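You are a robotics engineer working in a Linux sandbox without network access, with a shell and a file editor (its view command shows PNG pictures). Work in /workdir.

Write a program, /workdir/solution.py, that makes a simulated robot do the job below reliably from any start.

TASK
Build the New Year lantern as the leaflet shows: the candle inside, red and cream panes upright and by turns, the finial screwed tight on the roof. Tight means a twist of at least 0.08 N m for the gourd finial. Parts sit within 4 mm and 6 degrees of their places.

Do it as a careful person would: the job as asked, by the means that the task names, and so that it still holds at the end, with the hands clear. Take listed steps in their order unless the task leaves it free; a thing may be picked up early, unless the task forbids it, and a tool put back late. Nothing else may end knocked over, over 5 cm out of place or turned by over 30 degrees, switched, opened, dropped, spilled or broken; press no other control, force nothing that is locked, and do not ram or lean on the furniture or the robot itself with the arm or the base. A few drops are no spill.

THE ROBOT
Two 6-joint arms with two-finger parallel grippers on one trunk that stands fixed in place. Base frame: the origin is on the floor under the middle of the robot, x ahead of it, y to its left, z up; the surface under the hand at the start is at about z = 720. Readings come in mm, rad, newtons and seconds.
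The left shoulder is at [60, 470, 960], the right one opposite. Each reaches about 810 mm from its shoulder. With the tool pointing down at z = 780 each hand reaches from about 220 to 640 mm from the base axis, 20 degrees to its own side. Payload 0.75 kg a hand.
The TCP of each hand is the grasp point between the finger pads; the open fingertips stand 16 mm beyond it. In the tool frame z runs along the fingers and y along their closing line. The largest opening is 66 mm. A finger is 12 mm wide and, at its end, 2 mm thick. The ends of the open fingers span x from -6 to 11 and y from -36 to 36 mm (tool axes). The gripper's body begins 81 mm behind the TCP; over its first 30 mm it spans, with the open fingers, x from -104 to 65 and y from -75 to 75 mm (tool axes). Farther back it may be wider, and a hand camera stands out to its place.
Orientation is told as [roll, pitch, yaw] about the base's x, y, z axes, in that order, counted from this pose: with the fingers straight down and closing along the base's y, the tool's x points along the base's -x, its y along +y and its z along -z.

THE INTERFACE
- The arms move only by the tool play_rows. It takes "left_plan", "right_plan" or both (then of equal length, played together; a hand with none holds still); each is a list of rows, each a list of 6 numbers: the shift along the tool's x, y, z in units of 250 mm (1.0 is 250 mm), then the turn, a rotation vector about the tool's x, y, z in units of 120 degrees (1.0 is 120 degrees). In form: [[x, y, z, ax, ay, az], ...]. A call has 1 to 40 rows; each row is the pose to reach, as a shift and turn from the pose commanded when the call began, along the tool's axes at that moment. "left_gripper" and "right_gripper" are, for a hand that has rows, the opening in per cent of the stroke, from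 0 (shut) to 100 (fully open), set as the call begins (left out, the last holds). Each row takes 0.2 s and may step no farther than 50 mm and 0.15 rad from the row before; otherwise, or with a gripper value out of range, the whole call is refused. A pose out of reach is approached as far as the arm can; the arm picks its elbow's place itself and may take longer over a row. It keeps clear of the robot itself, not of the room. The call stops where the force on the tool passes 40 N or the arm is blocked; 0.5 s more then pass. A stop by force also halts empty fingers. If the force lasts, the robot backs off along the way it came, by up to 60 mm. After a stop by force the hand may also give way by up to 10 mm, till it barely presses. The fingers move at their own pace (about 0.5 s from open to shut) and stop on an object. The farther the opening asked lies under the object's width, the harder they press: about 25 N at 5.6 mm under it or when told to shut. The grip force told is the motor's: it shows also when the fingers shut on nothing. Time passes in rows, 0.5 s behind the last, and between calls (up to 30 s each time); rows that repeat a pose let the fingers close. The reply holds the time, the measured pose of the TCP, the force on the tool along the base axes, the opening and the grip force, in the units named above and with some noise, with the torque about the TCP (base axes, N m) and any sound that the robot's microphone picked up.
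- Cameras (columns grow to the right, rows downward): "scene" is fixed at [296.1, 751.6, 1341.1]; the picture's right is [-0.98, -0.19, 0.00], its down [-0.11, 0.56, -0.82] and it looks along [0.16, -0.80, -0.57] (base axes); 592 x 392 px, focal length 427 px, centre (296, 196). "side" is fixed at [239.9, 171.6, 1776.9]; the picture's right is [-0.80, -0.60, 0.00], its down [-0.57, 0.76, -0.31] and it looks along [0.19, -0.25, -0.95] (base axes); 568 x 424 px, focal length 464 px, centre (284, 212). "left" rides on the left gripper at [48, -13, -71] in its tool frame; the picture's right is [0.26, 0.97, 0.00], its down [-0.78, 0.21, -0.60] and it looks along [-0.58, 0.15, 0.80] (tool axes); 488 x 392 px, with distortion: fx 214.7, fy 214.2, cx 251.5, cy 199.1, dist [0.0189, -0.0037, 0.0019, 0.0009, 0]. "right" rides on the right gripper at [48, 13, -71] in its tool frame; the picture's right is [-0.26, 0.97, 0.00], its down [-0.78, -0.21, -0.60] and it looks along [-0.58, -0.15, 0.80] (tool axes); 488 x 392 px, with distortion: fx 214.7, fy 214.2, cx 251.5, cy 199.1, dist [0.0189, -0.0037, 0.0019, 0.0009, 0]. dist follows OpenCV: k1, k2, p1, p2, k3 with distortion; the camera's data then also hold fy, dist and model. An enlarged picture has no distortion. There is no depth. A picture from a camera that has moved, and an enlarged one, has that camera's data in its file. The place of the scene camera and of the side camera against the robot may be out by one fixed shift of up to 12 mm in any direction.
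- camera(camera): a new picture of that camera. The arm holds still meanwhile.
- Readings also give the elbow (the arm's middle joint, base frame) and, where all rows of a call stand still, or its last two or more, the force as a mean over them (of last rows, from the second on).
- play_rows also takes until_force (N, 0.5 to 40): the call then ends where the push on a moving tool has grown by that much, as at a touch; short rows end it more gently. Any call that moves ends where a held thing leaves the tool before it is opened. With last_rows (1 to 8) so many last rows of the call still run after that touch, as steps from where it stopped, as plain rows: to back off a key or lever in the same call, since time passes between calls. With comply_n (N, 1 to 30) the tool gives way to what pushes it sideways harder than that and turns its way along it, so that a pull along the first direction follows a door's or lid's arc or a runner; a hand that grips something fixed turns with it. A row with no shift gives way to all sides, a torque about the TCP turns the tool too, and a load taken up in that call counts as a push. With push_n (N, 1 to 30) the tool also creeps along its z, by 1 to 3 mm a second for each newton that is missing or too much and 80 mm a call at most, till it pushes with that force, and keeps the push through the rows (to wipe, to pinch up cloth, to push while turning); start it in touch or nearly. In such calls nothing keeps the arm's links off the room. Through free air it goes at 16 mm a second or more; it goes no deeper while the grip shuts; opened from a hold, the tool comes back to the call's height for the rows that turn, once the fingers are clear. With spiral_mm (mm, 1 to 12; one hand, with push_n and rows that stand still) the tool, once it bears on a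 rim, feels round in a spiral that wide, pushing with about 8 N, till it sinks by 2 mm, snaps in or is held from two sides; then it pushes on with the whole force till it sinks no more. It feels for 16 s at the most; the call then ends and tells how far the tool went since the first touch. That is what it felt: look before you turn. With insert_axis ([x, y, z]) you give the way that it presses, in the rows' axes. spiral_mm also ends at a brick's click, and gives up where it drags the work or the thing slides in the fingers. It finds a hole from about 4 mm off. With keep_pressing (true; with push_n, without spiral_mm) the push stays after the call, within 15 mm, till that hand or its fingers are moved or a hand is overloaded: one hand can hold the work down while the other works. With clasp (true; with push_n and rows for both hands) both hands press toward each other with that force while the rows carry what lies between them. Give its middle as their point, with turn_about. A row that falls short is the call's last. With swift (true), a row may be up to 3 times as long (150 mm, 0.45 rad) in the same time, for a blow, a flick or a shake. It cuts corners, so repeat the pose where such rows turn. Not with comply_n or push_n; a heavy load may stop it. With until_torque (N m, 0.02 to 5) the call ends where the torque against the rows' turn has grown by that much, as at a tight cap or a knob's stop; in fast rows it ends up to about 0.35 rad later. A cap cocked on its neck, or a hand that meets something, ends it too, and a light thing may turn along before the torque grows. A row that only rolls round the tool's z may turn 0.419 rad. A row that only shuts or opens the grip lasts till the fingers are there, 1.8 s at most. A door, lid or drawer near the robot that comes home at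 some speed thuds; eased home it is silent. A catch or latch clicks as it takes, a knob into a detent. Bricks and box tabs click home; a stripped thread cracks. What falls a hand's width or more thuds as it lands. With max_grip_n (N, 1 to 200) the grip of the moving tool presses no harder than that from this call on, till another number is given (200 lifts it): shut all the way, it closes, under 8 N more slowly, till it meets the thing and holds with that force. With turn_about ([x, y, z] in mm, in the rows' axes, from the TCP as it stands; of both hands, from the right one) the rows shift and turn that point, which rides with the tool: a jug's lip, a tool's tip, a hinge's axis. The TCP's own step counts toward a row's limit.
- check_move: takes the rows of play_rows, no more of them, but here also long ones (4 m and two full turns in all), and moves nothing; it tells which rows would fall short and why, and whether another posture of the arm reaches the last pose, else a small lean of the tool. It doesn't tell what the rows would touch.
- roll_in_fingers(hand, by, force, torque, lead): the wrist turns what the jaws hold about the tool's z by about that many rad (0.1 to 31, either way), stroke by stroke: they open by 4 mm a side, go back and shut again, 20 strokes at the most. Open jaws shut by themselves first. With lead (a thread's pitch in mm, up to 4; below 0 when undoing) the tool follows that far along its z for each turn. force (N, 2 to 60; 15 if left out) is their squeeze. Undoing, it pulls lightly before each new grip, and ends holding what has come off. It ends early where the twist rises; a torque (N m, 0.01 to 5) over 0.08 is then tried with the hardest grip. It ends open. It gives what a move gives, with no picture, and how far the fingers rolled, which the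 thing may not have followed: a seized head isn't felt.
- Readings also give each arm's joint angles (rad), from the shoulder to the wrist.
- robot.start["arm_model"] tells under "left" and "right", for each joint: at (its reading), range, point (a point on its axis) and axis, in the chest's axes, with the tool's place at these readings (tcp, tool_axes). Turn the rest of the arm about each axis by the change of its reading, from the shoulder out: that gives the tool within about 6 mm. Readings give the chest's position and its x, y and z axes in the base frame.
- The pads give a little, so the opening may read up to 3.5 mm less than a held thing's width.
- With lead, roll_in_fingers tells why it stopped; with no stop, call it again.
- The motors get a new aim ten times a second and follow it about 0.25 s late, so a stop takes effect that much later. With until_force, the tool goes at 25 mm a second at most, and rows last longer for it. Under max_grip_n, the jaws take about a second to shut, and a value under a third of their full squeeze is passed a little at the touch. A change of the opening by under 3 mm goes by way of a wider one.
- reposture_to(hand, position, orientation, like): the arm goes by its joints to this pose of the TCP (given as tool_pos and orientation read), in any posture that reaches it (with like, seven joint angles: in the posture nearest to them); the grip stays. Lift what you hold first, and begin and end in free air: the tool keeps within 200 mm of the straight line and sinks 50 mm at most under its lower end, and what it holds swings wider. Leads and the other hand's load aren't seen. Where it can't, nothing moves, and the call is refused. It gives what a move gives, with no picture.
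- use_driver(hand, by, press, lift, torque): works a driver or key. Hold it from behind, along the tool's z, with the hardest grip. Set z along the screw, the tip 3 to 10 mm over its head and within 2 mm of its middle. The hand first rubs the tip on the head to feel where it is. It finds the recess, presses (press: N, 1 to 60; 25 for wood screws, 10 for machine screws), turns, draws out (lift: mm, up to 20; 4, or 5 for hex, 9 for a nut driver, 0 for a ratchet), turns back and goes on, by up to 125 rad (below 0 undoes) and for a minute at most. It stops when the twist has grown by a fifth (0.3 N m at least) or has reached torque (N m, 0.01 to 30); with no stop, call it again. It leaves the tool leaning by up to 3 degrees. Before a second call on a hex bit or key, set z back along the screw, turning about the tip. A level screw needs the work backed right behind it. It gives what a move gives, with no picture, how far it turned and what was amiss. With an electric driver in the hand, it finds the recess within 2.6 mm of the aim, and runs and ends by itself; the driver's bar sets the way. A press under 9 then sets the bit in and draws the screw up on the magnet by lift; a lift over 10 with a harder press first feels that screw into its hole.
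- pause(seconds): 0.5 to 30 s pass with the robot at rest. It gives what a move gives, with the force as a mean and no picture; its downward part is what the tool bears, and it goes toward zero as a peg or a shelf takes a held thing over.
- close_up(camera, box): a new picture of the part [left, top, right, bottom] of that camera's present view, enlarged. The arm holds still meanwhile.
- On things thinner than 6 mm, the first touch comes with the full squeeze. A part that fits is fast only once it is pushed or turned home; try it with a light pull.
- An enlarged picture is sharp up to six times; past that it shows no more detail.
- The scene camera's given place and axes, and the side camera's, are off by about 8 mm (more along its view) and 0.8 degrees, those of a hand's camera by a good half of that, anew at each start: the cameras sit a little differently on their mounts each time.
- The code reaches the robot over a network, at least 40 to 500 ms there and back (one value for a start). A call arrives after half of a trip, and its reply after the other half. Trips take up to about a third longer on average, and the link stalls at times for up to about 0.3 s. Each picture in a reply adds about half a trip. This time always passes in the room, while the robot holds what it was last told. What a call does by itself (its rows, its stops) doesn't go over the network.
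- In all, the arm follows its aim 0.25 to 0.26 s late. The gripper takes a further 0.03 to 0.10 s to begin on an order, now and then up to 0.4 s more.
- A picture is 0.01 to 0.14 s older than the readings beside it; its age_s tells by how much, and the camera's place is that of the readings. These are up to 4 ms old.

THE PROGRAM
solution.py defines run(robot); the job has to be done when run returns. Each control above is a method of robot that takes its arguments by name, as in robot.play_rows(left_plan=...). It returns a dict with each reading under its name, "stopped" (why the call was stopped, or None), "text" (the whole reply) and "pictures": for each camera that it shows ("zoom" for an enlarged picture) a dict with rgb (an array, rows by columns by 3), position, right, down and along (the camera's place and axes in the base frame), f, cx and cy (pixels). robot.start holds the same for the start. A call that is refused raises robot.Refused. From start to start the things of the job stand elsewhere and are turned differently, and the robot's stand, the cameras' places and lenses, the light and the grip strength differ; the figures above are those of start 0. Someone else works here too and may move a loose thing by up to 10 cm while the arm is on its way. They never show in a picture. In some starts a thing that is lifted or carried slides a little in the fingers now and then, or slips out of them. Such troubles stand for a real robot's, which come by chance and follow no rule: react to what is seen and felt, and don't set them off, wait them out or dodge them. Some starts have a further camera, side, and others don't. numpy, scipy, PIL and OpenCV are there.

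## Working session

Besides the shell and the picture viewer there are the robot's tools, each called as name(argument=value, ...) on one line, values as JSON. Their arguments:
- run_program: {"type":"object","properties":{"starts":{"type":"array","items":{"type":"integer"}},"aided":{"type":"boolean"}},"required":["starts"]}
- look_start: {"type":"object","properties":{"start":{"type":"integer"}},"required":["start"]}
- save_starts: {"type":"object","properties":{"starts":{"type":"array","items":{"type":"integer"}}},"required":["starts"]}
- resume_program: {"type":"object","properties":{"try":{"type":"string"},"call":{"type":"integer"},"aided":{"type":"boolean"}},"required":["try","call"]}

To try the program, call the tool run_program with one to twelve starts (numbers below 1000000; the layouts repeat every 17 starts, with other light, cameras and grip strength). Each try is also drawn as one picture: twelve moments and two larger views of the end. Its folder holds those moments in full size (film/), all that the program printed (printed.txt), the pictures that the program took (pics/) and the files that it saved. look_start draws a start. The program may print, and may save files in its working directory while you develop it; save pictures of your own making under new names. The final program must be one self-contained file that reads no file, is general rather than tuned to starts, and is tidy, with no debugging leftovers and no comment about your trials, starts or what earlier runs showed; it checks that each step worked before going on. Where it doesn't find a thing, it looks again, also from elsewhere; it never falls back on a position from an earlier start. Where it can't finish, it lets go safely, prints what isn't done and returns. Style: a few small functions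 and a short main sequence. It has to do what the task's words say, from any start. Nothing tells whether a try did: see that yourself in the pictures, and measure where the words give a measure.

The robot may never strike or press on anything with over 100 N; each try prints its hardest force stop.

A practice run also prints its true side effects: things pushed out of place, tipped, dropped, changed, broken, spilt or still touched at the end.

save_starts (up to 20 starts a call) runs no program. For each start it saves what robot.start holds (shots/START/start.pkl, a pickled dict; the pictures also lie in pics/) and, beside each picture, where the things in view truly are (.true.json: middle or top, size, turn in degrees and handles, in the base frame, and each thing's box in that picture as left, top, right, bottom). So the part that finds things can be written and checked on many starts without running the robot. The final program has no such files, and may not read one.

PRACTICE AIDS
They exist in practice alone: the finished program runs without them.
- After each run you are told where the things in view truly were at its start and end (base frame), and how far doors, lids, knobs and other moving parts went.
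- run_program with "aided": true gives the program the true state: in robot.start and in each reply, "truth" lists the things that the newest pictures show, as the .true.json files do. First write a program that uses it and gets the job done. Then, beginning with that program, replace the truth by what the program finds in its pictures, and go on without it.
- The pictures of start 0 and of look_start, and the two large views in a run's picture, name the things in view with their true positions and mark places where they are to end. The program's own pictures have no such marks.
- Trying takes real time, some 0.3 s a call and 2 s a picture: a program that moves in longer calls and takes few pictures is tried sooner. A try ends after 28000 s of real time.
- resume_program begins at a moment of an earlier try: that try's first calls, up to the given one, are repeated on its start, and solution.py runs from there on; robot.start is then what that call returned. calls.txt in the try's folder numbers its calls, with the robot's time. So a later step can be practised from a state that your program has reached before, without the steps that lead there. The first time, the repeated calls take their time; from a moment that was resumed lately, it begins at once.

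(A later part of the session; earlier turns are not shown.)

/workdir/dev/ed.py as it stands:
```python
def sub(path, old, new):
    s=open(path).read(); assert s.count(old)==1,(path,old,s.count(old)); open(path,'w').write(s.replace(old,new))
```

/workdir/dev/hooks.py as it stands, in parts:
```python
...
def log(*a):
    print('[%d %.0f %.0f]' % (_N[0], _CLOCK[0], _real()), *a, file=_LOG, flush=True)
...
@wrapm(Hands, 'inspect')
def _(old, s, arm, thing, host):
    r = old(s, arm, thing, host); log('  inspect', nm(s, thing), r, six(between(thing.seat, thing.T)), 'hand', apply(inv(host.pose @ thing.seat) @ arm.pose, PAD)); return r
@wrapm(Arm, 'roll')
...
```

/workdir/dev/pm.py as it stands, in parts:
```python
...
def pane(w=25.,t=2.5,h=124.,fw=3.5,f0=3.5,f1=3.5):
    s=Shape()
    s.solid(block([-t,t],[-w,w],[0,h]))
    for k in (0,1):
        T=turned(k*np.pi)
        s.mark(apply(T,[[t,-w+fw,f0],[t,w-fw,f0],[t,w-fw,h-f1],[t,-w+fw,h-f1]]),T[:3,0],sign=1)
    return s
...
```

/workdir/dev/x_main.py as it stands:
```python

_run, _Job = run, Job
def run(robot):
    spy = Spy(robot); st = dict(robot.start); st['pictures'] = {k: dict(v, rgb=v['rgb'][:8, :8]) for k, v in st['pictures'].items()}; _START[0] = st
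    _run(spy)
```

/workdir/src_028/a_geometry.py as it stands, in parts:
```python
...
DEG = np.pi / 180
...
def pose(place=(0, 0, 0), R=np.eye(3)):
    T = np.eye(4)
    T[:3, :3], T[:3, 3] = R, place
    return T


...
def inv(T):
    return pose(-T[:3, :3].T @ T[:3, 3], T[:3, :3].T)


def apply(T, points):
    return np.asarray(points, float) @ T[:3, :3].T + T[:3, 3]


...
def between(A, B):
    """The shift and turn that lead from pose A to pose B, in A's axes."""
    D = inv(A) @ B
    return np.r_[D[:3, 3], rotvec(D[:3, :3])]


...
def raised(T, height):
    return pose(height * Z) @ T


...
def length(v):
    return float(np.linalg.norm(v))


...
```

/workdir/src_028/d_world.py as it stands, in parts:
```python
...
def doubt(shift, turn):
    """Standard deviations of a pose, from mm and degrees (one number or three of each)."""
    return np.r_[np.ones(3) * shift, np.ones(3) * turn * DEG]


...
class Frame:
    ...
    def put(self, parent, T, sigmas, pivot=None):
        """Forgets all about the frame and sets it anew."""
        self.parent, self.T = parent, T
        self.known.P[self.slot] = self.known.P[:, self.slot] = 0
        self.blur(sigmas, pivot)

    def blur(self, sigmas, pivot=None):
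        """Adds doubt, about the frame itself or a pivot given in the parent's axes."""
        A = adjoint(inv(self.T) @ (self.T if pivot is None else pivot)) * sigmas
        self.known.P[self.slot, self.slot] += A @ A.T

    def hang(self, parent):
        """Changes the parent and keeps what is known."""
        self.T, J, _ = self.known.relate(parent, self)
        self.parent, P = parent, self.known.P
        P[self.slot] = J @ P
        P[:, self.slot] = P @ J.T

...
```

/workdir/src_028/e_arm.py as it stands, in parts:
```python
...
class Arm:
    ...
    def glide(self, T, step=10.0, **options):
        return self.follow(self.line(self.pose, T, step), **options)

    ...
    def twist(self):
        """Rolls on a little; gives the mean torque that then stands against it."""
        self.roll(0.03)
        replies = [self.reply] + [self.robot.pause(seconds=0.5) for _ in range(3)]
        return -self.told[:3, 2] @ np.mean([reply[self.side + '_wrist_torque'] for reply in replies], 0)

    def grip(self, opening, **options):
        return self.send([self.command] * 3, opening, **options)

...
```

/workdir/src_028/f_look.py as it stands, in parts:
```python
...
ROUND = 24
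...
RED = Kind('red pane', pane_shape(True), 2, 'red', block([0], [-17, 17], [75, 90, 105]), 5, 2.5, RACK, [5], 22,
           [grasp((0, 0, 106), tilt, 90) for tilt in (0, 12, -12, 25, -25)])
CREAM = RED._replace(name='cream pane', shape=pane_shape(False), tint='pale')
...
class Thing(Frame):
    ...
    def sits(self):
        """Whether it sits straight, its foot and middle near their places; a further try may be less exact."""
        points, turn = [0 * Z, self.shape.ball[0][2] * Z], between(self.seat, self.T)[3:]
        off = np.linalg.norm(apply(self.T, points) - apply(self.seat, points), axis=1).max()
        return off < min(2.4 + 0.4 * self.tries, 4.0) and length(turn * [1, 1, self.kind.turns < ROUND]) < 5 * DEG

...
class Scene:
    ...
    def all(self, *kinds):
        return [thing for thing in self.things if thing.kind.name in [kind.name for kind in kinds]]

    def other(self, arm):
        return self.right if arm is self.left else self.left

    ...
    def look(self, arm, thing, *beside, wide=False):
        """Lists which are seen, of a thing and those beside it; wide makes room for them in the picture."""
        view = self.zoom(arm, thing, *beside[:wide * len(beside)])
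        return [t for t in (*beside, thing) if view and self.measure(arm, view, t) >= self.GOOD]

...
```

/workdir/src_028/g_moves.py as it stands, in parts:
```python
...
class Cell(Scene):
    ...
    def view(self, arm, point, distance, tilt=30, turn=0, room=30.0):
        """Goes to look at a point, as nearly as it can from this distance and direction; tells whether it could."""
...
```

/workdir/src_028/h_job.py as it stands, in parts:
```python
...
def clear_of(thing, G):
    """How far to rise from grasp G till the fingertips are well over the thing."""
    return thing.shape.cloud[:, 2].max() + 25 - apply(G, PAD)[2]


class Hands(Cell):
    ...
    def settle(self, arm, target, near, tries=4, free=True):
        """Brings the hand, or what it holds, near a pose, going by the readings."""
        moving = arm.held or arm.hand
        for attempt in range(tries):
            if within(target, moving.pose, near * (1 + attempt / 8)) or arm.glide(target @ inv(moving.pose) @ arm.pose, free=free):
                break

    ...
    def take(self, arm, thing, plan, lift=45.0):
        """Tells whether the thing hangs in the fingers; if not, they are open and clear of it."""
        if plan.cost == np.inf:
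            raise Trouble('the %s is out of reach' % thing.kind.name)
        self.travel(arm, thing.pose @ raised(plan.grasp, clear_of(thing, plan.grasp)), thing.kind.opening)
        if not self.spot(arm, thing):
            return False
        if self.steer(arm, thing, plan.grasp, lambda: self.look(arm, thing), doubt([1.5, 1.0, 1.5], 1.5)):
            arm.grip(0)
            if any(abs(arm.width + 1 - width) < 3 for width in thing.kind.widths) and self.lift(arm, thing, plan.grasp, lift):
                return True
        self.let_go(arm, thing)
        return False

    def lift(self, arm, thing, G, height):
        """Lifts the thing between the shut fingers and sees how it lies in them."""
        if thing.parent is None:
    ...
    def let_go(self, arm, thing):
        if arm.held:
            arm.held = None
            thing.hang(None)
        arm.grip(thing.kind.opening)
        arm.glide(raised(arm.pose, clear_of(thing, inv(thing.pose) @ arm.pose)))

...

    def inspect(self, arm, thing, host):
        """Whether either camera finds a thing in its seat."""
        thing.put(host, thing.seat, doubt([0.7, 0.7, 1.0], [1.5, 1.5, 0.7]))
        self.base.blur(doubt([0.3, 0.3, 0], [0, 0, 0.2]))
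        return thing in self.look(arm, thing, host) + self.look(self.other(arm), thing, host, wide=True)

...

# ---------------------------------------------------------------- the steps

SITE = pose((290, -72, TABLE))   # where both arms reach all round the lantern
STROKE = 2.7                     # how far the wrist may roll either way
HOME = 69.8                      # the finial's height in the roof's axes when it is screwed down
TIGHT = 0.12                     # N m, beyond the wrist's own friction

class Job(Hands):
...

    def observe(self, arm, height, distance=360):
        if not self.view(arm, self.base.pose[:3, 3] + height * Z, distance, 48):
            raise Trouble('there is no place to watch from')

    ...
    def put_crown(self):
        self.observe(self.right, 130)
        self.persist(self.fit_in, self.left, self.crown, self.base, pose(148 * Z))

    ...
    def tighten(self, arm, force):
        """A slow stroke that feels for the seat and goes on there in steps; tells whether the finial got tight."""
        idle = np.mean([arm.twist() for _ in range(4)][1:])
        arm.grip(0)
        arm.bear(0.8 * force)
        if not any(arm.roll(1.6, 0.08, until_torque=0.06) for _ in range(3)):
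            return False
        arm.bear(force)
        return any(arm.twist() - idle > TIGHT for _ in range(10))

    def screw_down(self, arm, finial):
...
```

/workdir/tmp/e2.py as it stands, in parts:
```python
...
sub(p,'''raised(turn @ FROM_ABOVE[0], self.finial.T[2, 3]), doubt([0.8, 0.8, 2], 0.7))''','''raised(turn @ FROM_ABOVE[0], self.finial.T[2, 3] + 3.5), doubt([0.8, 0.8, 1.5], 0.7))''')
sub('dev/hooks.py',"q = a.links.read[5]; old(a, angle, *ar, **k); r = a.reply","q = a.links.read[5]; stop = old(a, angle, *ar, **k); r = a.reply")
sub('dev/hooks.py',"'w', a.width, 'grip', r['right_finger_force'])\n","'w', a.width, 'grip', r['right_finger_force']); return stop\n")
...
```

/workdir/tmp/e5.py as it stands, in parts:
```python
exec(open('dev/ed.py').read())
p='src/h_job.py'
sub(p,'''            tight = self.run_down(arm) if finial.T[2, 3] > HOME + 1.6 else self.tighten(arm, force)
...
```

```bash
cd /workdir; cat > tmp/e1.py <<'EOF'
exec(open('dev/ed.py').read())
H='src/h_job.py'
s=open(H).read()
a=s.index('    def inspect(self, arm, thing, host):'); b=s.index('\n\n# ---------------------------------------------------------------- the steps')
s=s[:a]+'''    def inspect(self, arm, thing, host, amount=1):
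        """Whether either camera finds a thing in its seat, allowing for this amount of doubt."""
        thing.put(host, thing.seat, amount * doubt([0.7, 0.7, 1.0], [1.5, 1.5, 0.7]))
        self.base.blur(doubt([0.3, 0.3, 0], [0, 0, 0.2]))
        return thing in self.look(arm, thing, host) + self.look(self.other(arm), thing, host, wide=True)

    def slip_off(self, arm, pane, G):
        """Draws the barely open fingers up from grasp G, which leaves a pane upright in its wide slot."""
        arm.grip(7)
        arm.glide(raised(arm.pose, clear_of(pane, G)), 4)
        arm.grip(28)

    def leave_upright(self, arm, pane, G):
        """Lets go of a pane; for as long as it is then seen to lean, takes it by the top again."""
        self.slip_off(arm, pane, G)
        for _ in range(6):
            seen = self.inspect(arm, pane, self.base)
            foot, slant = between(pane.seat, pane.T)[[0, 4]]
            if not seen or abs(slant) < 1.3 * DEG:
                return
            over_foot = self.base.pose @ pane.seat @ pose(foot * X) @ G
            arm.glide(over_foot, 6)
            self.settle(arm, over_foot, doubt([3, 0.4, 3], 1.0), 2)
            self.slip_off(arm, pane, G)

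    def leave(self, arm, thing, host, seat):
        """Lets go of a thing in its seat; tells whether it is seen to sit well there."""
        arm.held, thing.seat, thing.tries, G = None, seat, thing.tries + 1, inv(thing.T)
        thing.hang(host)
        self.leave_upright(arm, thing, G) if thing in self.all(RED, CREAM) else self.let_go(arm, thing)
        return any(self.inspect(arm, thing, host, amount) and thing.sits() for amount in (1, 4))
'''+s[b:]
open(H,'w').write(s)
sub(H,'''self.settle(arm, over_foot, doubt([3, 0.4, 3], 1.0), 2)''','''self.settle(arm, over_foot, doubt([3, 0.4, 3], 1.0), 2, free=False)''')
sub(H,'''    def observe(self, arm, height, distance=360):
        if not self.view(arm, self.base.pose[:3, 3] + height * Z, distance, 48):''','''    def observe(self, arm, height, distance=360, tilt=48):
        if not self.view(arm, self.base.pose[:3, 3] + height * Z, distance, tilt):''')
sub(H,'self.observe(self.right, 130)','self.observe(self.right, 80, 380, 40)')
sub(H,'''        self.let_go(arm, thing)
        return False

    def lift(''','''        self.let_go(arm, thing)
        thing.blur(doubt([3, 3, 1.5], [2, 2, 3 * (thing.kind.turns < ROUND)]))
        return False

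    def lift(''')
sub(H,'TIGHT = 0.12 ','TIGHT = 0.11 ')
sub(H,'''        return any(arm.twist() - idle > TIGHT for _ in range(10))
''','''        twists = [arm.twist(), arm.twist()]
        while len(twists) < 10 and np.mean(twists[-2:]) < idle + TIGHT:
            twists.append(arm.twist())
        return np.mean(twists[-2:]) >= idle + TIGHT
''')
sub('src/f_look.py','''        off = np.linalg.norm(apply(self.T, points) - apply(self.seat, points), axis=1).max()
''','''        off = apply(self.T, points) - apply(self.seat, points)
        off = np.linalg.norm(np.where(off < [-np.inf, -np.inf, 0], off / 3, off), axis=1).max()
''')
sub('dev/hooks.py','''def _(old, s, arm, thing, host):
    r = old(s, arm, thing, host); log('  inspect',''','''def _(old, s, arm, thing, host, *a):
    r = old(s, arm, thing, host, *a); log('  inspect', *a,''')
EOF
python3 tmp/e1.py; grep -n "def sits" -A8 src/f_look.py; grep -n "twist\|roll 0.03" runs/028_start17/log.txt | tail -20
```

```text
51:    def sits(self):
52-        """Whether it sits straight, its foot and middle near their places; a further try may be less exact."""
53-        points, turn = [0 * Z, self.shape.ball[0][2] * Z], between(self.seat, self.T)[3:]
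54-        off = apply(self.T, points) - apply(self.seat, points)
55-        off = np.linalg.norm(np.where(off < [-np.inf, -np.inf, 0], off / 3, off), axis=1).max()
56-        return off < min(2.4 + 0.4 * self.tries, 4.0) and length(turn * [1, 1, self.kind.turns < ROUND]) < 5 * DEG
57-
58-    def alike(self):
59-        return [turned(k * 2 * np.pi / self.kind.turns) for k in range(self.kind.turns)]
1091:[585 1007 2805]     roll 0.03 q6 -2.687 -> -2.673 lag 0.6 torque [0.21, -0.22, 0.03] force [-1.3, -1.8, -2.7] w 35.8 grip 0.1
1092:[589 1011 2812]     roll 0.03 q6 -2.673 -> -2.652 lag 10.4 torque [-0.01, -0.15, 0.0] force [-0.2, 0.3, -1.7] w 35.8 grip 0.1
1093:[593 1015 2819]     roll 0.03 q6 -2.652 -> -2.615 lag 3.3 torque [0.08, -0.14, 0.05] force [-0.5, -0.4, -1.1] w 35.8 grip 0.0
1094:[597 1019 2826]     roll 0.03 q6 -2.615 -> -2.587 lag 4.8 torque [0.06, -0.16, 0.04] force [0.5, -0.6, -1.7] w 35.8 grip 0.0
1103:[608 1044 2939]     roll 0.03 q6 2.042 -> 2.054 lag 17.6 torque [0.33, -0.19, 0.18] force [-1.3, -1.8, 25.8] w 13.7 grip 33.2
1104:[612 1048 2959]     roll 0.03 q6 2.054 -> 2.094 lag 8.1 torque [0.32, -0.2, 0.1] force [-0.5, -1.9, 24.7] w 13.7 grip 32.6
1105:[616 1052 2980]     roll 0.03 q6 2.094 -> 2.117 lag 15.1 torque [-0.13, 0.08, 0.15] force [2.3, 3.0, 26.4] w 13.7 grip 32.9
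1106:[620 1056 3001]     roll 0.03 q6 2.117 -> 2.146 lag 15.5 torque [-0.16, 0.04, 0.07] force [3.7, 8.1, 29.5] w 13.7 grip 32.6
1107:[624 1060 3025]     roll 0.03 q6 2.146 -> 2.174 lag 18.3 torque [-0.1, -0.04, 0.14] force [2.4, 5.5, 26.4] w 13.9 grip 33.1
1108:[628 1064 3053]     roll 0.03 q6 2.174 -> 2.208 lag 14.0 torque [0.09, 0.15, 0.11] force [0.6, 0.9, 25.5] w 13.9 grip 32.9
1109:[632 1068 3076]     roll 0.03 q6 2.208 -> 2.240 lag 12.3 torque [0.0, -0.01, 0.15] force [2.7, 6.1, 28.6] w 13.9 grip 32.8
1110:[636 1072 3099]     roll 0.03 q6 2.240 -> 2.264 lag 17.6 torque [0.32, -0.26, 0.17] force [-1.8, -2.3, 23.4] w 13.9 grip 33.0
```

```bash
cd /workdir; cat > tmp/e2.py <<'EOF'
exec(open('dev/ed.py').read())
sub('src/f_look.py','''        off = np.linalg.norm(np.where(off < [-np.inf, -np.inf, 0], off / 3, off), axis=1).max()
        return off < min(2.4 + 0.4 * self.tries, 4.0) and length(turn * [1, 1, self.kind.turns < ROUND]) < 5 * DEG
''','''        off[off[:, 2] < 0, 2] /= 3   # it cannot truly lie deeper than its seat
        near = np.linalg.norm(off, axis=1).max() < min(2.4 + 0.4 * self.tries, 4.0)
        return near and length(turn * [1, 1, self.kind.turns < ROUND]) < 5 * DEG
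''')
EOF
python3 tmp/e2.py; python3 dev/build.py; for n in 0 5; do timeout 500 python3 dev/smoke.py $n | tail -3; done; python3 dev/build.py dev/hooks.py dev/x_main.py; timeout 500 python3 dev/smoke.py 3 | tail -3
```

```text
The lantern is built.
{'repo': 3, 'rows': 289, 'pause': 30} [199]
The lantern is built.
{'repo': 3, 'rows': 291, 'pause': 30} [199]
The lantern is built.
{'repo': 3, 'rows': 289, 'cam': 10, 'pause': 30} [199]
```

run_program(starts=[34,35,36,37,38,39,40,41,42,43,44,45], aided=false)

```text
start 34: the program ran to its end; ended at 1046 s after 618 calls; force stops 0; side effects: none; picture: runs/030_start34/film.png
truly, at the start (base frame, mm): lantern base middle [535.0, -50.0, 739.0], turned -90.0 degrees; lantern post middle [450.0, 365.0, 798.0], turned -90.0 degrees; lantern post middle [450.0, 325.0, 798.0], turned -90.0 degrees; lantern post middle [450.0, 285.0, 798.0], turned -90.0 degrees; lantern post middle [450.0, 245.0, 798.0], turned -90.0 degrees; lantern post middle [450.0, 205.0, 798.0], turned -90.0 degrees; lantern post middle [450.0, 165.0, 798.0], turned -90.0 degrees; lantern crown middle [605.0, 295.0, 742.0], turned -90.0 degrees; battery candle middle [520.0, 170.0, 761.0], turned -90.0 degrees; red lantern pane middle [442.0, -283.0, 787.0], turned -90.0 degrees; cream lantern pane middle [442.0, -447.0, 787.0], turned -90.0 degrees; red lantern pane middle [442.0, -365.0, 787.0], turned -90.0 degrees; cream lantern pane middle [495.0, -283.0, 787.0], turned -90.0 degrees; red lantern pane middle [501.0, -447.0, 787.0], turned -90.0 degrees; cream lantern pane middle [495.0, -365.0, 787.0], turned -90.0 degrees; lantern roof middle [616.0, -365.0, 765.0], turned -90.0 degrees
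truly, at the end (base frame, mm): lantern base middle [289.0, -78.0, 739.0], turned -31.0 degrees; lantern post middle [291.0, -8.0, 813.0], turned 166.0 degrees; lantern post middle [229.0, -41.0, 813.0], turned 149.0 degrees; lantern post middle [350.0, -44.0, 813.0], turned 163.0 degrees; lantern post middle [228.0, -111.0, 813.0], turned 132.0 degrees; lantern post middle [349.0, -114.0, 813.0], turned 163.0 degrees; lantern post middle [288.0, -148.0, 813.0], turned 149.0 degrees; lantern crown middle [289.0, -78.0, 877.0], turned -91.0 degrees; battery candle middle [289.0, -78.0, 776.0], turned -60.0 degrees; red lantern pane middle [260.0, -24.0, 802.0], turned -151.0 degrees; cream lantern pane middle [229.0, -76.0, 802.0], turned 89.0 degrees; red lantern pane middle [350.0, -78.0, 802.0], turned -91.0 degrees; cream lantern pane middle [320.0, -25.0, 802.0], turned 149.0 degrees; red lantern pane middle [258.0, -129.0, 802.0], turned 149.0 degrees; cream lantern pane middle [318.0, -131.0, 802.0], turned -151.0 degrees; lantern roof middle [289.0, -78.0, 918.0], turned -31.0 degrees
FIND AGAIN finial16 90
The lantern is built.

start 35: the program ran to its end; ended at 1097 s after 622 calls; force stops 0; side effects: none; picture: runs/030_start35/film.png
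truly, at the start (base frame, mm): lantern base middle [535.0, 50.0, 739.0], turned -90.0 degrees; lantern post middle [450.0, 465.0, 798.0], turned -90.0 degrees; lantern post middle [450.0, 425.0, 798.0], turned -90.0 degrees; lantern post middle [450.0, 385.0, 798.0], turned -90.0 degrees; lantern post middle [450.0, 345.0, 798.0], turned -90.0 degrees; lantern post middle [450.0, 305.0, 798.0], turned -90.0 degrees; lantern post middle [450.0, 265.0, 798.0], turned -90.0 degrees; lantern crown middle [605.0, 395.0, 742.0], turned -90.0 degrees; battery candle middle [520.0, 270.0, 761.0], turned -90.0 degrees; red lantern pane middle [442.0, -183.0, 787.0], turned -90.0 degrees; cream lantern pane middle [442.0, -347.0, 787.0], turned -90.0 degrees; red lantern pane middle [442.0, -265.0, 787.0], turned -90.0 degrees; cream lantern pane middle [495.0, -183.0, 787.0], turned -90.0 degrees; red lantern pane middle [495.0, -347.0, 787.0], turned -90.0 degrees; cream lantern pane middle [495.0, -265.0, 787.0], turned -90.0 degrees; lantern roof middle [642.0, -331.0, 765.0], turned 167.0 degrees
truly, at the end (base frame, mm): lantern base middle [297.0, -72.0, 739.0], turned -120.0 degrees; lantern post middle [262.0, -11.0, 813.0], turned -134.0 degrees; lantern post middle [331.0, -11.0, 813.0], turned 162.0 degrees; lantern post middle [227.0, -72.0, 813.0], turned 143.0 degrees; lantern post middle [367.0, -72.0, 813.0], turned 152.0 degrees; lantern post middle [261.0, -132.0, 813.0], turned 165.0 degrees; lantern post middle [332.0, -133.0, 813.0], turned 169.0 degrees; lantern crown middle [297.0, -72.0, 877.0], turned -120.0 degrees; battery candle middle [297.0, -72.0, 776.0], turned -15.0 degrees; red lantern pane middle [350.0, -42.0, 802.0], turned -60.0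 degrees; cream lantern pane middle [350.0, -102.0, 802.0], turned -120.0 degrees; red lantern pane middle [245.0, -42.0, 802.0], turned -120.0 degrees; cream lantern pane middle [296.0, -12.0, 802.0], turned -180.0 degrees; red lantern pane middle [297.0, -128.0, 802.0], turned -180.0 degrees; cream lantern pane middle [245.0, -102.0, 802.0], turned -60.0 degrees; lantern roof middle [297.0, -71.0, 918.0], turned -120.0 degrees
The lantern is built.

start 36: the program ran to its end; ended at 1051 s after 632 calls; force stops 0; side effects: none; picture: runs/030_start36/film.png
truly, at the start (base frame, mm): lantern base middle [535.0, 0.0, 739.0], turned -90.0 degrees; lantern post middle [450.0, 415.0, 798.0], turned -90.0 degrees; lantern post middle [450.0, 375.0, 798.0], turned -90.0 degrees; lantern post middle [450.0, 335.0, 798.0], turned -90.0 degrees; lantern post middle [450.0, 295.0, 798.0], turned -90.0 degrees; lantern post middle [450.0, 255.0, 798.0], turned -90.0 degrees; lantern post middle [450.0, 215.0, 798.0], turned -90.0 degrees; lantern crown middle [605.0, 345.0, 742.0], turned -90.0 degrees; battery candle middle [520.0, 220.0, 761.0], turned -90.0 degrees; red lantern pane middle [442.0, -233.0, 787.0], turned -90.0 degrees; cream lantern pane middle [442.0, -397.0, 787.0], turned -90.0 degrees; red lantern pane middle [442.0, -315.0, 787.0], turned -90.0 degrees; cream lantern pane middle [495.0, -233.0, 787.0], turned -90.0 degrees; red lantern pane middle [495.0, -397.0, 787.0], turned -90.0 degrees; cream lantern pane middle [495.0, -315.0, 787.0], turned -90.0 degrees; lantern roof middle [626.0, -337.0, 765.0], turned -87.0 degrees
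truly, at the end (base frame, mm): lantern base middle [290.0, -76.0, 739.0], turned 15.0 degrees; lantern post middle [241.0, -26.0, 813.0], turned -122.0 degrees; lantern post middle [308.0, -8.0, 813.0], turned -180.0 degrees; lantern post middle [223.0, -94.0, 813.0], turned 120.0 degrees; lantern post middle [358.0, -57.0, 813.0], turned 153.0 degrees; lantern post middle [273.0, -144.0, 813.0], turned 136.0 degrees; lantern post middle [340.0, -125.0, 813.0], turned 164.0 degrees; lantern crown middle [290.0, -77.0, 877.0], turned -105.0 degrees; battery candle middle [290.0, -76.0, 776.0], turned -29.0 degrees; red lantern pane middle [333.0, -33.0, 802.0], turned -45.0 degrees; cream lantern pane middle [349.0, -91.0, 802.0], turned -104.0 degrees; red lantern pane middle [232.0, -61.0, 802.0], turned -105.0 degrees; cream lantern pane middle [274.0, -18.0, 802.0], turned -164.0 degrees; red lantern pane middle [306.0, -135.0, 802.0], turned -165.0 degrees; cream lantern pane middle [248.0, -119.0, 802.0], turned -44.0 degrees; lantern roof middle [290.0, -77.0, 918.0], turned -43.0 degrees
The lantern is built.

start 37: the program ran to its end; ended at 1042 s after 590 calls; force stops 0; side effects: none; picture: runs/030_start37/film.png
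truly, at the start (base frame, mm): lantern base middle [535.0, -50.0, 739.0], turned -90.0 degrees; lantern post middle [450.0, 365.0, 798.0], turned -90.0 degrees; lantern post middle [450.0, 325.0, 798.0], turned -90.0 degrees; lantern post middle [450.0, 285.0, 798.0], turned -90.0 degrees; lantern post middle [450.0, 245.0, 798.0], turned -90.0 degrees; lantern post middle [450.0, 205.0, 798.0], turned -90.0 degrees; lantern post middle [450.0, 165.0, 798.0], turned -90.0 degrees; lantern crown middle [605.0, 295.0, 742.0], turned -90.0 degrees; battery candle middle [520.0, 170.0, 761.0], turned -90.0 degrees; red lantern pane middle [442.0, -283.0, 787.0], turned -90.0 degrees; cream lantern pane middle [442.0, -447.0, 787.0], turned -90.0 degrees; red lantern pane middle [442.0, -365.0, 787.0], turned -90.0 degrees; cream lantern pane middle [495.0, -283.0, 787.0], turned -90.0 degrees; red lantern pane middle [495.0, -447.0, 787.0], turned -90.0 degrees; cream lantern pane middle [495.0, -365.0, 787.0], turned -90.0 degrees; lantern roof middle [638.0, -375.0, 765.0], turned -95.0 degrees
truly, at the end (base frame, mm): lantern base middle [293.0, -75.0, 739.0], turned -15.0 degrees; lantern post middle [275.0, -7.0, 813.0], turned -165.0 degrees; lantern post middle [226.0, -57.0, 813.0], turned 149.0 degrees; lantern post middle [342.0, -25.0, 813.0], turned 164.0 degrees; lantern post middle [244.0, -125.0, 813.0], turned 149.0 degrees; lantern post middle [361.0, -92.0, 813.0], turned 164.0 degrees; lantern post middle [312.0, -142.0, 813.0], turned 150.0 degrees; lantern crown middle [294.0, -76.0, 877.0], turned -135.0 degrees; battery candle middle [293.0, -75.0, 776.0], turned -62.0 degrees; red lantern pane middle [352.0, -58.0, 802.0], turned -75.0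 degrees; cream lantern pane middle [336.0, -118.0, 802.0], turned -134.0 degrees; red lantern pane middle [250.0, -32.0, 802.0], turned -135.0 degrees; cream lantern pane middle [309.0, -16.0, 802.0], turned 166.0 degrees; red lantern pane middle [278.0, -134.0, 802.0], turned 165.0 degrees; cream lantern pane middle [235.0, -91.0, 802.0], turned -75.0 degrees; lantern roof middle [294.0, -76.0, 918.0], turned -13.0 degrees
The lantern is built.

start 38: the program ran to its end; ended at 1073 s after 602 calls; force stops 0; side effects: none; picture: runs/030_start38/film.png
truly, at the start (base frame, mm): lantern base middle [535.0, 50.0, 739.0], turned -90.0 degrees; lantern post middle [450.0, 465.0, 798.0], turned -90.0 degrees; lantern post middle [450.0, 425.0, 798.0], turned -90.0 degrees; lantern post middle [450.0, 385.0, 798.0], turned -90.0 degrees; lantern post middle [450.0, 345.0, 798.0], turned -90.0 degrees; lantern post middle [450.0, 305.0, 798.0], turned -90.0 degrees; lantern post middle [450.0, 265.0, 798.0], turned -90.0 degrees; lantern crown middle [710.0, 403.0, 739.0], turned -161.0 degrees; battery candle middle [520.0, 270.0, 761.0], turned -90.0 degrees; red lantern pane middle [442.0, -183.0, 787.0], turned -90.0 degrees; cream lantern pane middle [442.0, -347.0, 787.0], turned -90.0 degrees; red lantern pane middle [442.0, -265.0, 787.0], turned -90.0 degrees; cream lantern pane middle [495.0, -183.0, 787.0], turned -90.0 degrees; red lantern pane middle [495.0, -347.0, 787.0], turned -90.0 degrees; cream lantern pane middle [495.0, -265.0, 787.0], turned -90.0 degrees; lantern roof middle [642.0, -327.0, 765.0], turned 16.0 degrees
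truly, at the end (base frame, mm): lantern base middle [291.0, -69.0, 739.0], turned -120.0 degrees; lantern post middle [257.0, -8.0, 813.0], turned -180.0 degrees; lantern post middle [327.0, -8.0, 813.0], turned 164.0 degrees; lantern post middle [221.0, -69.0, 813.0], turned 117.0 degrees; lantern post middle [362.0, -69.0, 813.0], turned 164.0 degrees; lantern post middle [256.0, -129.0, 813.0], turned 149.0 degrees; lantern post middle [326.0, -130.0, 813.0], turned 165.0 degrees; lantern crown middle [292.0, -70.0, 877.0], turned 120.0 degrees; battery candle middle [291.0, -69.0, 776.0], turned -15.0 degrees; red lantern pane middle [344.0, -38.0, 802.0], turned -60.0 degrees; cream lantern pane middle [344.0, -99.0, 802.0], turned -120.0 degrees; red lantern pane middle [239.0, -38.0, 802.0], turned -120.0 degrees; cream lantern pane middle [292.0, -8.0, 802.0], turned 180.0 degrees; red lantern pane middle [292.0, -130.0, 802.0], turned 180.0 degrees; cream lantern pane middle [239.0, -99.0, 802.0], turned -60.0 degrees; lantern roof middle [292.0, -70.0, 918.0], turned 60.0 degrees
The lantern is built.

start 39: the program ran to its end; ended at 1004 s after 600 calls; force stops 0; side effects: none; picture: runs/030_start39/film.png
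truly, at the start (base frame, mm): lantern base middle [334.0, 12.0, 739.0], turned 84.0 degrees; lantern post middle [450.0, 415.0, 798.0], turned -90.0 degrees; lantern post middle [450.0, 375.0, 798.0], turned -90.0 degrees; lantern post middle [450.0, 335.0, 798.0], turned -90.0 degrees; lantern post middle [450.0, 295.0, 798.0], turned -90.0 degrees; lantern post middle [450.0, 255.0, 798.0], turned -90.0 degrees; lantern post middle [450.0, 215.0, 798.0], turned -90.0 degrees; lantern crown middle [605.0, 345.0, 742.0], turned -90.0 degrees; battery candle middle [520.0, 220.0, 761.0], turned -90.0 degrees; red lantern pane middle [442.0, -233.0, 787.0], turned -90.0 degrees; cream lantern pane middle [442.0, -397.0, 787.0], turned -90.0 degrees; red lantern pane middle [442.0, -315.0, 787.0], turned -90.0 degrees; cream lantern pane middle [495.0, -233.0, 787.0], turned -90.0 degrees; red lantern pane middle [495.0, -397.0, 787.0], turned -90.0 degrees; cream lantern pane middle [495.0, -315.0, 787.0], turned -90.0 degrees; lantern roof middle [623.0, -354.0, 765.0], turned -85.0 degrees
truly, at the end (base frame, mm): lantern base middle [292.0, -77.0, 739.0], turned 90.0 degrees; lantern post middle [293.0, -7.0, 813.0], turned 179.0 degrees; lantern post middle [232.0, -41.0, 813.0], turned 146.0 degrees; lantern post middle [353.0, -43.0, 813.0], turned 164.0 degrees; lantern post middle [231.0, -111.0, 813.0], turned 148.0 degrees; lantern post middle [353.0, -113.0, 813.0], turned 164.0 degrees; lantern post middle [292.0, -147.0, 813.0], turned 147.0 degrees; lantern crown middle [293.0, -77.0, 877.0], turned -91.0 degrees; battery candle middle [293.0, -78.0, 776.0], turned -31.0 degrees; red lantern pane middle [324.0, -25.0, 802.0], turned 150.0 degrees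; cream lantern pane middle [353.0, -77.0, 802.0], turned -90.0 degrees; red lantern pane middle [323.0, -130.0, 802.0], turned -150.0 degrees; cream lantern pane middle [263.0, -25.0, 802.0], turned -150.0 degrees; red lantern pane middle [232.0, -77.0, 802.0], turned -91.0 degrees; cream lantern pane middle [261.0, -129.0, 802.0], turned -30.0 degrees; lantern roof middle [293.0, -77.0, 918.0], turned -31.0 degrees
SLIPPED roof15 458
FIND AGAIN roof15 458
The lantern is built.

start 40: the program ran to its end; ended at 1126 s after 579 calls; force stops 0; side effects: none; picture: runs/030_start40/film.png
truly, at the start (base frame, mm): lantern base middle [535.0, -50.0, 739.0], turned -90.0 degrees; lantern post middle [450.0, 365.0, 798.0], turned -90.0 degrees; lantern post middle [450.0, 325.0, 798.0], turned -90.0 degrees; lantern post middle [450.0, 285.0, 798.0], turned -90.0 degrees; lantern post middle [450.0, 245.0, 798.0], turned -90.0 degrees; lantern post middle [450.0, 205.0, 798.0], turned -90.0 degrees; lantern post middle [450.0, 165.0, 798.0], turned -90.0 degrees; lantern crown middle [674.0, 359.0, 739.0], turned -101.0 degrees; battery candle middle [520.0, 170.0, 761.0], turned -90.0 degrees; red lantern pane middle [442.0, -283.0, 787.0], turned -90.0 degrees; cream lantern pane middle [442.0, -447.0, 787.0], turned -90.0 degrees; red lantern pane middle [442.0, -365.0, 787.0], turned -90.0 degrees; cream lantern pane middle [495.0, -283.0, 787.0], turned -90.0 degrees; red lantern pane middle [501.0, -447.0, 787.0], turned -90.0 degrees; cream lantern pane middle [495.0, -365.0, 787.0], turned -90.0 degrees; lantern roof middle [616.0, -365.0, 765.0], turned -90.0 degrees
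truly, at the end (base frame, mm): lantern base middle [289.0, -72.0, 739.0], turned -29.0 degrees; lantern post middle [288.0, -2.0, 813.0], turned -136.0 degrees; lantern post middle [227.0, -38.0, 813.0], turned 149.0 degrees; lantern post middle [349.0, -36.0, 813.0], turned 165.0 degrees; lantern post middle [229.0, -108.0, 813.0], turned 146.0 degrees; lantern post middle [350.0, -107.0, 813.0], turned 166.0 degrees; lantern post middle [290.0, -142.0, 813.0], turned 151.0 degrees; lantern crown middle [289.0, -73.0, 877.0], turned -150.0 degrees; battery candle middle [289.0, -73.0, 776.0], turned -59.0 degrees; red lantern pane middle [350.0, -71.0, 802.0], turned -89.0 degrees; cream lantern pane middle [320.0, -124.0, 802.0], turned -149.0 degrees; red lantern pane middle [257.0, -21.0, 802.0], turned -149.0 degrees; cream lantern pane middle [320.0, -20.0, 802.0], turned -29.0 degrees; red lantern pane middle [259.0, -124.0, 802.0], turned -29.0 degrees; cream lantern pane middle [228.0, -73.0, 802.0], turned -89.0 degrees; lantern roof middle [289.0, -73.0, 918.0], turned -30.0 degrees
The lantern is built.

start 41: the program ran to its end; ended at 1027 s after 613 calls; force stops 0; side effects: none; picture: runs/030_start41/film.png
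truly, at the start (base frame, mm): lantern base middle [339.0, 9.0, 739.0], turned -38.0 degrees; lantern post middle [450.0, 415.0, 798.0], turned -90.0 degrees; lantern post middle [450.0, 375.0, 798.0], turned -90.0 degrees; lantern post middle [450.0, 335.0, 798.0], turned -90.0 degrees; lantern post middle [450.0, 295.0, 798.0], turned -90.0 degrees; lantern post middle [450.0, 255.0, 798.0], turned -90.0 degrees; lantern post middle [450.0, 215.0, 798.0], turned -90.0 degrees; lantern crown middle [664.0, 374.0, 741.0], turned 82.0 degrees; battery candle middle [520.0, 220.0, 761.0], turned -90.0 degrees; red lantern pane middle [442.0, -233.0, 787.0], turned -90.0 degrees; cream lantern pane middle [442.0, -397.0, 787.0], turned -90.0 degrees; red lantern pane middle [442.0, -315.0, 787.0], turned -90.0 degrees; cream lantern pane middle [495.0, -233.0, 787.0], turned -90.0 degrees; red lantern pane middle [495.0, -397.0, 787.0], turned -90.0 degrees; cream lantern pane middle [495.0, -315.0, 787.0], turned -90.0 degrees; lantern roof middle [638.0, -346.0, 765.0], turned 154.0 degrees
truly, at the end (base frame, mm): lantern base middle [285.0, -76.0, 739.0], turned -31.0 degrees; lantern post middle [286.0, -6.0, 813.0], turned -165.0 degrees; lantern post middle [224.0, -40.0, 813.0], turned 166.0 degrees; lantern post middle [346.0, -42.0, 813.0], turned 166.0 degrees; lantern post middle [223.0, -110.0, 813.0], turned 166.0 degrees; lantern post middle [345.0, -112.0, 813.0], turned 158.0 degrees; lantern post middle [284.0, -146.0, 813.0], turned 147.0 degrees; lantern crown middle [285.0, -76.0, 877.0], turned 29.0 degrees; battery candle middle [285.0, -76.0, 776.0], turned -30.0 degrees; red lantern pane middle [316.0, -24.0, 802.0], turned 149.0 degrees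; cream lantern pane middle [345.0, -78.0, 802.0], turned -91.0 degrees; red lantern pane middle [224.0, -74.0, 802.0], turned -91.0 degrees; cream lantern pane middle [256.0, -23.0, 802.0], turned -150.0 degrees; red lantern pane middle [314.0, -129.0, 802.0], turned -150.0 degrees; cream lantern pane middle [253.0, -128.0, 802.0], turned -30.0 degrees; lantern roof middle [285.0, -76.0, 918.0], turned -151.0 degrees
The lantern is built.

start 42: the program ran to its end; ended at 1104 s after 599 calls; force stops 0; side effects: none; picture: runs/030_start42/film.png
truly, at the start (base frame, mm): lantern base middle [535.0, 50.0, 739.0], turned -90.0 degrees; lantern post middle [450.0, 465.0, 798.0], turned -90.0 degrees; lantern post middle [450.0, 425.0, 798.0], turned -90.0 degrees; lantern post middle [450.0, 385.0, 798.0], turned -90.0 degrees; lantern post middle [450.0, 345.0, 798.0], turned -90.0 degrees; lantern post middle [450.0, 305.0, 798.0], turned -90.0 degrees; lantern post middle [450.0, 265.0, 798.0], turned -90.0 degrees; lantern crown middle [605.0, 395.0, 742.0], turned -90.0 degrees; battery candle middle [520.0, 270.0, 761.0], turned -90.0 degrees; red lantern pane middle [442.0, -183.0, 787.0], turned -90.0 degrees; cream lantern pane middle [442.0, -347.0, 787.0], turned -90.0 degrees; red lantern pane middle [442.0, -265.0, 787.0], turned -90.0 degrees; cream lantern pane middle [495.0, -183.0, 787.0], turned -90.0 degrees; red lantern pane middle [495.0, -347.0, 787.0], turned -90.0 degrees; cream lantern pane middle [495.0, -265.0, 787.0], turned -90.0 degrees; lantern roof middle [603.0, -321.0, 765.0], turned 93.0 degrees
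truly, at the end (base frame, mm): lantern base middle [286.0, -70.0, 739.0], turned -120.0 degrees; lantern post middle [252.0, -10.0, 813.0], turned -165.0 degrees; lantern post middle [321.0, -10.0, 813.0], turned 165.0 degrees; lantern post middle [216.0, -70.0, 813.0], turned 118.0 degrees; lantern post middle [356.0, -71.0, 813.0], turned 148.0 degrees; lantern post middle [251.0, -131.0, 813.0], turned 150.0 degrees; lantern post middle [321.0, -131.0, 813.0], turned 164.0 degrees; lantern crown middle [286.0, -71.0, 877.0], turned -121.0 degrees; battery candle middle [286.0, -71.0, 776.0], turned -14.0 degrees; red lantern pane middle [339.0, -40.0, 802.0], turned -60.0 degrees; cream lantern pane middle [339.0, -101.0, 802.0], turned -120.0 degrees; red lantern pane middle [234.0, -40.0, 802.0], turned -120.0 degrees; cream lantern pane middle [286.0, -10.0, 802.0], turned -180.0 degrees; red lantern pane middle [287.0, -131.0, 802.0], turned -180.0 degrees; cream lantern pane middle [234.0, -100.0, 802.0], turned -60.0 degrees; lantern roof middle [286.0, -71.0, 918.0], turned 120.0 degrees
The lantern is built.

start 43: the program ran to its end; ended at 1226 s after 641 calls; force stops 0; side effects: none; picture: runs/030_start43/film.png
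truly, at the start (base frame, mm): lantern base middle [350.0, 5.0, 739.0], turned 100.0 degrees; lantern post middle [450.0, 415.0, 798.0], turned -90.0 degrees; lantern post middle [450.0, 375.0, 798.0], turned -90.0 degrees; lantern post middle [450.0, 335.0, 798.0], turned -90.0 degrees; lantern post middle [450.0, 295.0, 798.0], turned -90.0 degrees; lantern post middle [450.0, 255.0, 798.0], turned -90.0 degrees; lantern post middle [450.0, 215.0, 798.0], turned -90.0 degrees; lantern crown middle [605.0, 345.0, 742.0], turned -90.0 degrees; battery candle middle [520.0, 220.0, 761.0], turned -90.0 degrees; red lantern pane middle [442.0, -233.0, 787.0], turned -90.0 degrees; cream lantern pane middle [442.0, -397.0, 787.0], turned -90.0 degrees; red lantern pane middle [442.0, -315.0, 787.0], turned -90.0 degrees; cream lantern pane middle [495.0, -233.0, 787.0], turned -90.0 degrees; red lantern pane middle [501.0, -397.0, 787.0], turned -90.0 degrees; cream lantern pane middle [495.0, -315.0, 787.0], turned -90.0 degrees; lantern roof middle [616.0, -315.0, 765.0], turned -90.0 degrees
truly, at the end (base frame, mm): lantern base middle [295.0, -76.0, 739.0], turned 46.0 degrees; lantern post middle [276.0, -9.0, 813.0], turned -120.0 degrees; lantern post middle [227.0, -59.0, 813.0], turned 151.0 degrees; lantern post middle [343.0, -26.0, 813.0], turned 166.0 degrees; lantern post middle [245.0, -126.0, 813.0], turned 149.0 degrees; lantern post middle [362.0, -94.0, 813.0], turned 167.0 degrees; lantern post middle [313.0, -144.0, 813.0], turned 151.0 degrees; lantern crown middle [294.0, -76.0, 877.0], turned -135.0 degrees; battery candle middle [295.0, -77.0, 776.0], turned -30.0 degrees; red lantern pane middle [353.0, -59.0, 802.0], turned -74.0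 degrees; cream lantern pane middle [338.0, -118.0, 802.0], turned -134.0 degrees; red lantern pane middle [252.0, -34.0, 802.0], turned -134.0 degrees; cream lantern pane middle [310.0, -18.0, 802.0], turned 166.0 degrees; red lantern pane middle [281.0, -136.0, 802.0], turned 166.0 degrees; cream lantern pane middle [237.0, -92.0, 802.0], turned -74.0 degrees; lantern roof middle [294.0, -77.0, 918.0], turned -76.0 degrees
The lantern is built.

start 44: the program ran to its end; ended at 1204 s after 719 calls; force stops 0; side effects: none; picture: runs/030_start44/film.png
truly, at the start (base frame, mm): lantern base middle [535.0, 50.0, 739.0], turned -90.0 degrees; lantern post middle [450.0, 465.0, 798.0], turned -90.0 degrees; lantern post middle [450.0, 425.0, 798.0], turned -90.0 degrees; lantern post middle [450.0, 385.0, 798.0], turned -90.0 degrees; lantern post middle [450.0, 345.0, 798.0], turned -90.0 degrees; lantern post middle [450.0, 305.0, 798.0], turned -90.0 degrees; lantern post middle [450.0, 265.0, 798.0], turned -90.0 degrees; lantern crown middle [605.0, 395.0, 742.0], turned -90.0 degrees; battery candle middle [520.0, 270.0, 761.0], turned -90.0 degrees; red lantern pane middle [442.0, -183.0, 787.0], turned -90.0 degrees; cream lantern pane middle [442.0, -347.0, 787.0], turned -90.0 degrees; red lantern pane middle [442.0, -265.0, 787.0], turned -90.0 degrees; cream lantern pane middle [495.0, -183.0, 787.0], turned -90.0 degrees; red lantern pane middle [495.0, -347.0, 787.0], turned -90.0 degrees; cream lantern pane middle [495.0, -265.0, 787.0], turned -90.0 degrees; lantern roof middle [643.0, -300.0, 765.0], turned 90.0 degrees
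truly, at the end (base frame, mm): lantern base middle [294.0, -67.0, 739.0], turned -119.0 degrees; lantern post middle [258.0, -8.0, 813.0], turned -162.0 degrees; lantern post middle [328.0, -6.0, 813.0], turned 165.0 degrees; lantern post middle [224.0, -69.0, 813.0], turned 149.0 degrees; lantern post middle [364.0, -66.0, 813.0], turned 165.0 degrees; lantern post middle [260.0, -129.0, 813.0], turned 163.0 degrees; lantern post middle [330.0, -128.0, 813.0], turned 166.0 degrees; lantern crown middle [294.0, -68.0, 877.0], turned -120.0 degrees; battery candle middle [295.0, -68.0, 776.0], turned -15.0 degrees; red lantern pane middle [347.0, -36.0, 802.0], turned -59.0 degrees; cream lantern pane middle [348.0, -96.0, 802.0], turned -119.0 degrees; red lantern pane middle [241.0, -39.0, 802.0], turned -119.0 degrees; cream lantern pane middle [293.0, -7.0, 802.0], turned -179.0 degrees; red lantern pane middle [297.0, -128.0, 802.0], turned -179.0 degrees; cream lantern pane middle [242.0, -97.0, 802.0], turned -59.0 degrees; lantern roof middle [294.0, -68.0, 918.0], turned 120.0 degrees
The lantern is built.

start 45: the program ran to its end; ended at 1167 s after 594 calls; force stops 0; side effects: none; picture: runs/030_start45/film.png
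truly, at the start (base frame, mm): lantern base middle [535.0, -50.0, 739.0], turned -90.0 degrees; lantern post middle [450.0, 365.0, 798.0], turned -90.0 degrees; lantern post middle [450.0, 325.0, 798.0], turned -90.0 degrees; lantern post middle [450.0, 285.0, 798.0], turned -90.0 degrees; lantern post middle [450.0, 245.0, 798.0], turned -90.0 degrees; lantern post middle [450.0, 205.0, 798.0], turned -90.0 degrees; lantern post middle [450.0, 165.0, 798.0], turned -90.0 degrees; lantern crown middle [605.0, 295.0, 742.0], turned -90.0 degrees; battery candle middle [520.0, 170.0, 761.0], turned -90.0 degrees; red lantern pane middle [442.0, -283.0, 787.0], turned -90.0 degrees; cream lantern pane middle [442.0, -447.0, 787.0], turned -90.0 degrees; red lantern pane middle [442.0, -365.0, 787.0], turned -90.0 degrees; cream lantern pane middle [495.0, -283.0, 787.0], turned -90.0 degrees; red lantern pane middle [501.0, -447.0, 787.0], turned -90.0 degrees; cream lantern pane middle [495.0, -365.0, 787.0], turned -90.0 degrees; lantern roof middle [616.0, -365.0, 765.0], turned -90.0 degrees
truly, at the end (base frame, mm): lantern base middle [288.0, -73.0, 739.0], turned -30.0 degrees; lantern post middle [288.0, -3.0, 813.0], turned -167.0 degrees; lantern post middle [228.0, -38.0, 813.0], turned 153.0 degrees; lantern post middle [349.0, -39.0, 813.0], turned 163.0 degrees; lantern post middle [228.0, -108.0, 813.0], turned 149.0 degrees; lantern post middle [349.0, -109.0, 813.0], turned 164.0 degrees; lantern post middle [288.0, -143.0, 813.0], turned 153.0 degrees; lantern crown middle [288.0, -73.0, 877.0], turned -150.0 degrees; battery candle middle [289.0, -74.0, 776.0], turned -60.0 degrees; red lantern pane middle [350.0, -74.0, 802.0], turned -90.0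 degrees; cream lantern pane middle [228.0, -73.0, 802.0], turned -90.0 degrees; red lantern pane middle [258.0, -21.0, 802.0], turned -150.0 degrees; cream lantern pane middle [319.0, -20.0, 802.0], turned -30.0 degrees; red lantern pane middle [257.0, -125.0, 802.0], turned -30.0 degrees; cream lantern pane middle [318.0, -126.0, 802.0], turned -150.0 degrees; lantern roof middle [288.0, -73.0, 918.0], turned -29.0 degrees
The lantern is built.
```

```bash
cd /workdir; ls runs/030_start35; grep -l "truly" -r runs/030_start35 | head; for r in runs/030_*; do echo $r $(grep -c "inspect.* pane" $r/log.txt); done; grep -n "inspect.*pane\|FIT\|release at\|  left " runs/030_start35/log.txt | sed -n '/red pane/,/crown/p' | cut -c1-170 | head -70
```

```text
calls.txt
film
film.png
fits.pkl
log.txt
moves.pkl
ov
pics
printed.txt
solution.py
state_103.pkl
state_132.pkl
state_156.pkl
state_16.pkl
state_179.pkl
state_200.pkl
state_221.pkl
state_24.pkl
state_246.pkl
state_272.pkl
state_297.pkl
state_322.pkl
state_34.pkl
state_357.pkl
state_390.pkl
state_418.pkl
state_42.pkl
state_442.pkl
state_46.pkl
state_463.pkl
state_60.pkl
state_619.pkl
state_622.pkl
state_7.pkl
state_83.pkl
state_85.pkl
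runs/030_start35/solution.py
runs/030_start34 12
runs/030_start35 14
runs/030_start36 12
runs/030_start37 12
runs/030_start38 12
runs/030_start39 12
runs/030_start40 13
runs/030_start41 12
runs/030_start42 16
runs/030_start43 12
runs/030_start44 14
runs/030_start45 13
449:[247 450 1037] FIT red pane10
482:[265 482 1105]   release at [ 0.4 -0.4  0.8] [ 0.1 -0.2 -0.1]
489:[270 490 1119]   inspect red pane10 True [-0.5 -0.1  0.5] [ 0.1  0.  -0.2] hand [  0.77   0.02 150.76]
494:[272 490 1122]   inspect 1 red pane10 True [-0.5 -0.   0.4] [ 0.2  0.  -0.2] hand [  0.83   0.01 150.88]
495:[272 490 1122]   left True [-0.5 -0.   0.4] [ 0.2  0.  -0.2] middle [-0.48 -0.22  0.43]
496:[272 490 1122] FITTED True red pane10 at [343.19 -39.3  801.98] in host [52.05 30.03 20.43] off 0.5 lean 0.2
498:[272 490 1122] FIT red pane8
531:[290 525 1179]   release at [ 0.  -0.3 -0.2] [-0.2 -0.1 -0. ]
538:[295 532 1194]   inspect red pane8 True [-0.1  0.  -0.1] [ 0.3  0.5 -0.1] hand [ -0.18   1.07 149.74]
543:[297 532 1197]   inspect 1 red pane8 True [-0.1  0.1 -0.1] [ 0.4  0.6 -0.1] hand [ -0.11   0.99 149.84]
544:[297 532 1197]   left True [-0.1  0.1 -0.1] [ 0.4  0.6 -0.1] middle [ 0.52 -0.33 -0.07]
545:[297 532 1197] FITTED True red pane8 at [238.54 -38.76 801.25] in host [-52.57  30.41  19.94] off 0.1 lean 0.7
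547:[297 532 1197] FIT red pane9
580:[315 572 1272]   release at [-0.6 -0.  -0.6] [-0.1 -0.1 -0.1]
587:[320 579 1290]   inspect red pane9 True [-0.3 -0.2 -0.5] [-0.1 -0.9 -0.1] hand [ -1.23   0.84 149.13]
592:[322 579 1293]   inspect 1 red pane9 True [-0.  -0.  -0.5] [-0.1 -1.1 -0. ] hand [ -1.3    0.99 149.06]
593:[322 579 1293]   left True [-0.  -0.  -0.5] [-0.1 -1.1 -0. ] middle [-1.17  0.02 -0.47]
594:[322 579 1293] FITTED True red pane9 at [ 291.46 -127.36  801.13] in host [ -0.04 -60.61  19.54] off 0.0 lean 1.1
596:[322 579 1293] FIT cream pane13
632:[344 624 1388]   release at [-1.1  0.2  0.6] [0.1 0.3 0. ]
639:[349 631 1404]   inspect cream pane13 True [-0.4 -0.4  0.3] [-0.2  1.5 -0.1] hand [ -1.55  -0.15 151.5 ]
646:[355 642 1428]   inspect cream pane13 True [-0.  -0.5  0.6] [-0.2 -0.6 -0.1] hand [ -0.96   0.3  149.77]
651:[357 642 1433]   inspect 1 cream pane13 True [-0.  -0.6  0.6] [-0.2 -0.6 -0.1] hand [ -1.01   0.32 149.84]
652:[357 642 1433]   left True [-0.  -0.6  0.6] [-0.2 -0.6 -0.1] middle [-0.71 -0.33  0.6 ]
653:[357 642 1433] FITTED True cream pane13 at [290.25  -6.55 802.24] in host [-0.55 60.65 20.6 ] off 0.6 lean 0.7
655:[357 642 1433] FIT cream pane11
689:[376 682 1505]   release at [0.1 0.  0.4] [ 0.1  0.  -0.1]
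696:[381 689 1517]   inspect cream pane11 True [ 0.1  0.2 -0.1] [ 0.2 -2.4  0.7] hand [ -0.11  -1.35 149.31]
704:[388 702 1538]   inspect cream pane11 True [-0.2  0.1  0.1] [ 0.1  0.6 -0.1] hand [  0.45  -1.45 149.89]
709:[390 702 1541]   inspect 1 cream pane11 True [-0.2  0.1  0.1] [ 0.1  0.6 -0.1] hand [  0.44  -1.47 149.84]
710:[390 702 1541]   left True [-0.2  0.1  0.1] [ 0.1  0.6 -0.1] middle [ 0.5  -0.02  0.14]
711:[390 702 1541] FITTED True cream pane11 at [344.31 -97.97 801.94] in host [ 52.4  -30.12  20.14] off 0.2 lean 0.6
713:[390 702 1541] FIT cream pane12
749:[411 740 1608]   release at [ 2.3 -0.2  1.5] [ 0.2 -0.3  0.1]
756:[416 747 1621]   inspect cream pane12 True [-0.4 -0.2  0.8] [0.1 0.9 0.1] hand [  1.24   0.03 151.16]
761:[418 747 1624]   inspect 1 cream pane12 True [-0.4 -0.2  0.7] [ 0.2  1.  -0. ] hand [  1.39   0.02 151.16]
762:[418 747 1624]   left True [-0.4 -0.2  0.7] [ 0.2  1.  -0. ] middle [ 0.64 -0.42  0.66]
763:[418 747 1624] FITTED True cream pane12 at [239.8  -98.62 802.31] in host [-52.73 -30.73  20.67] off 0.5 lean 1.0
768:[419 755 1630] FIT crown14
```

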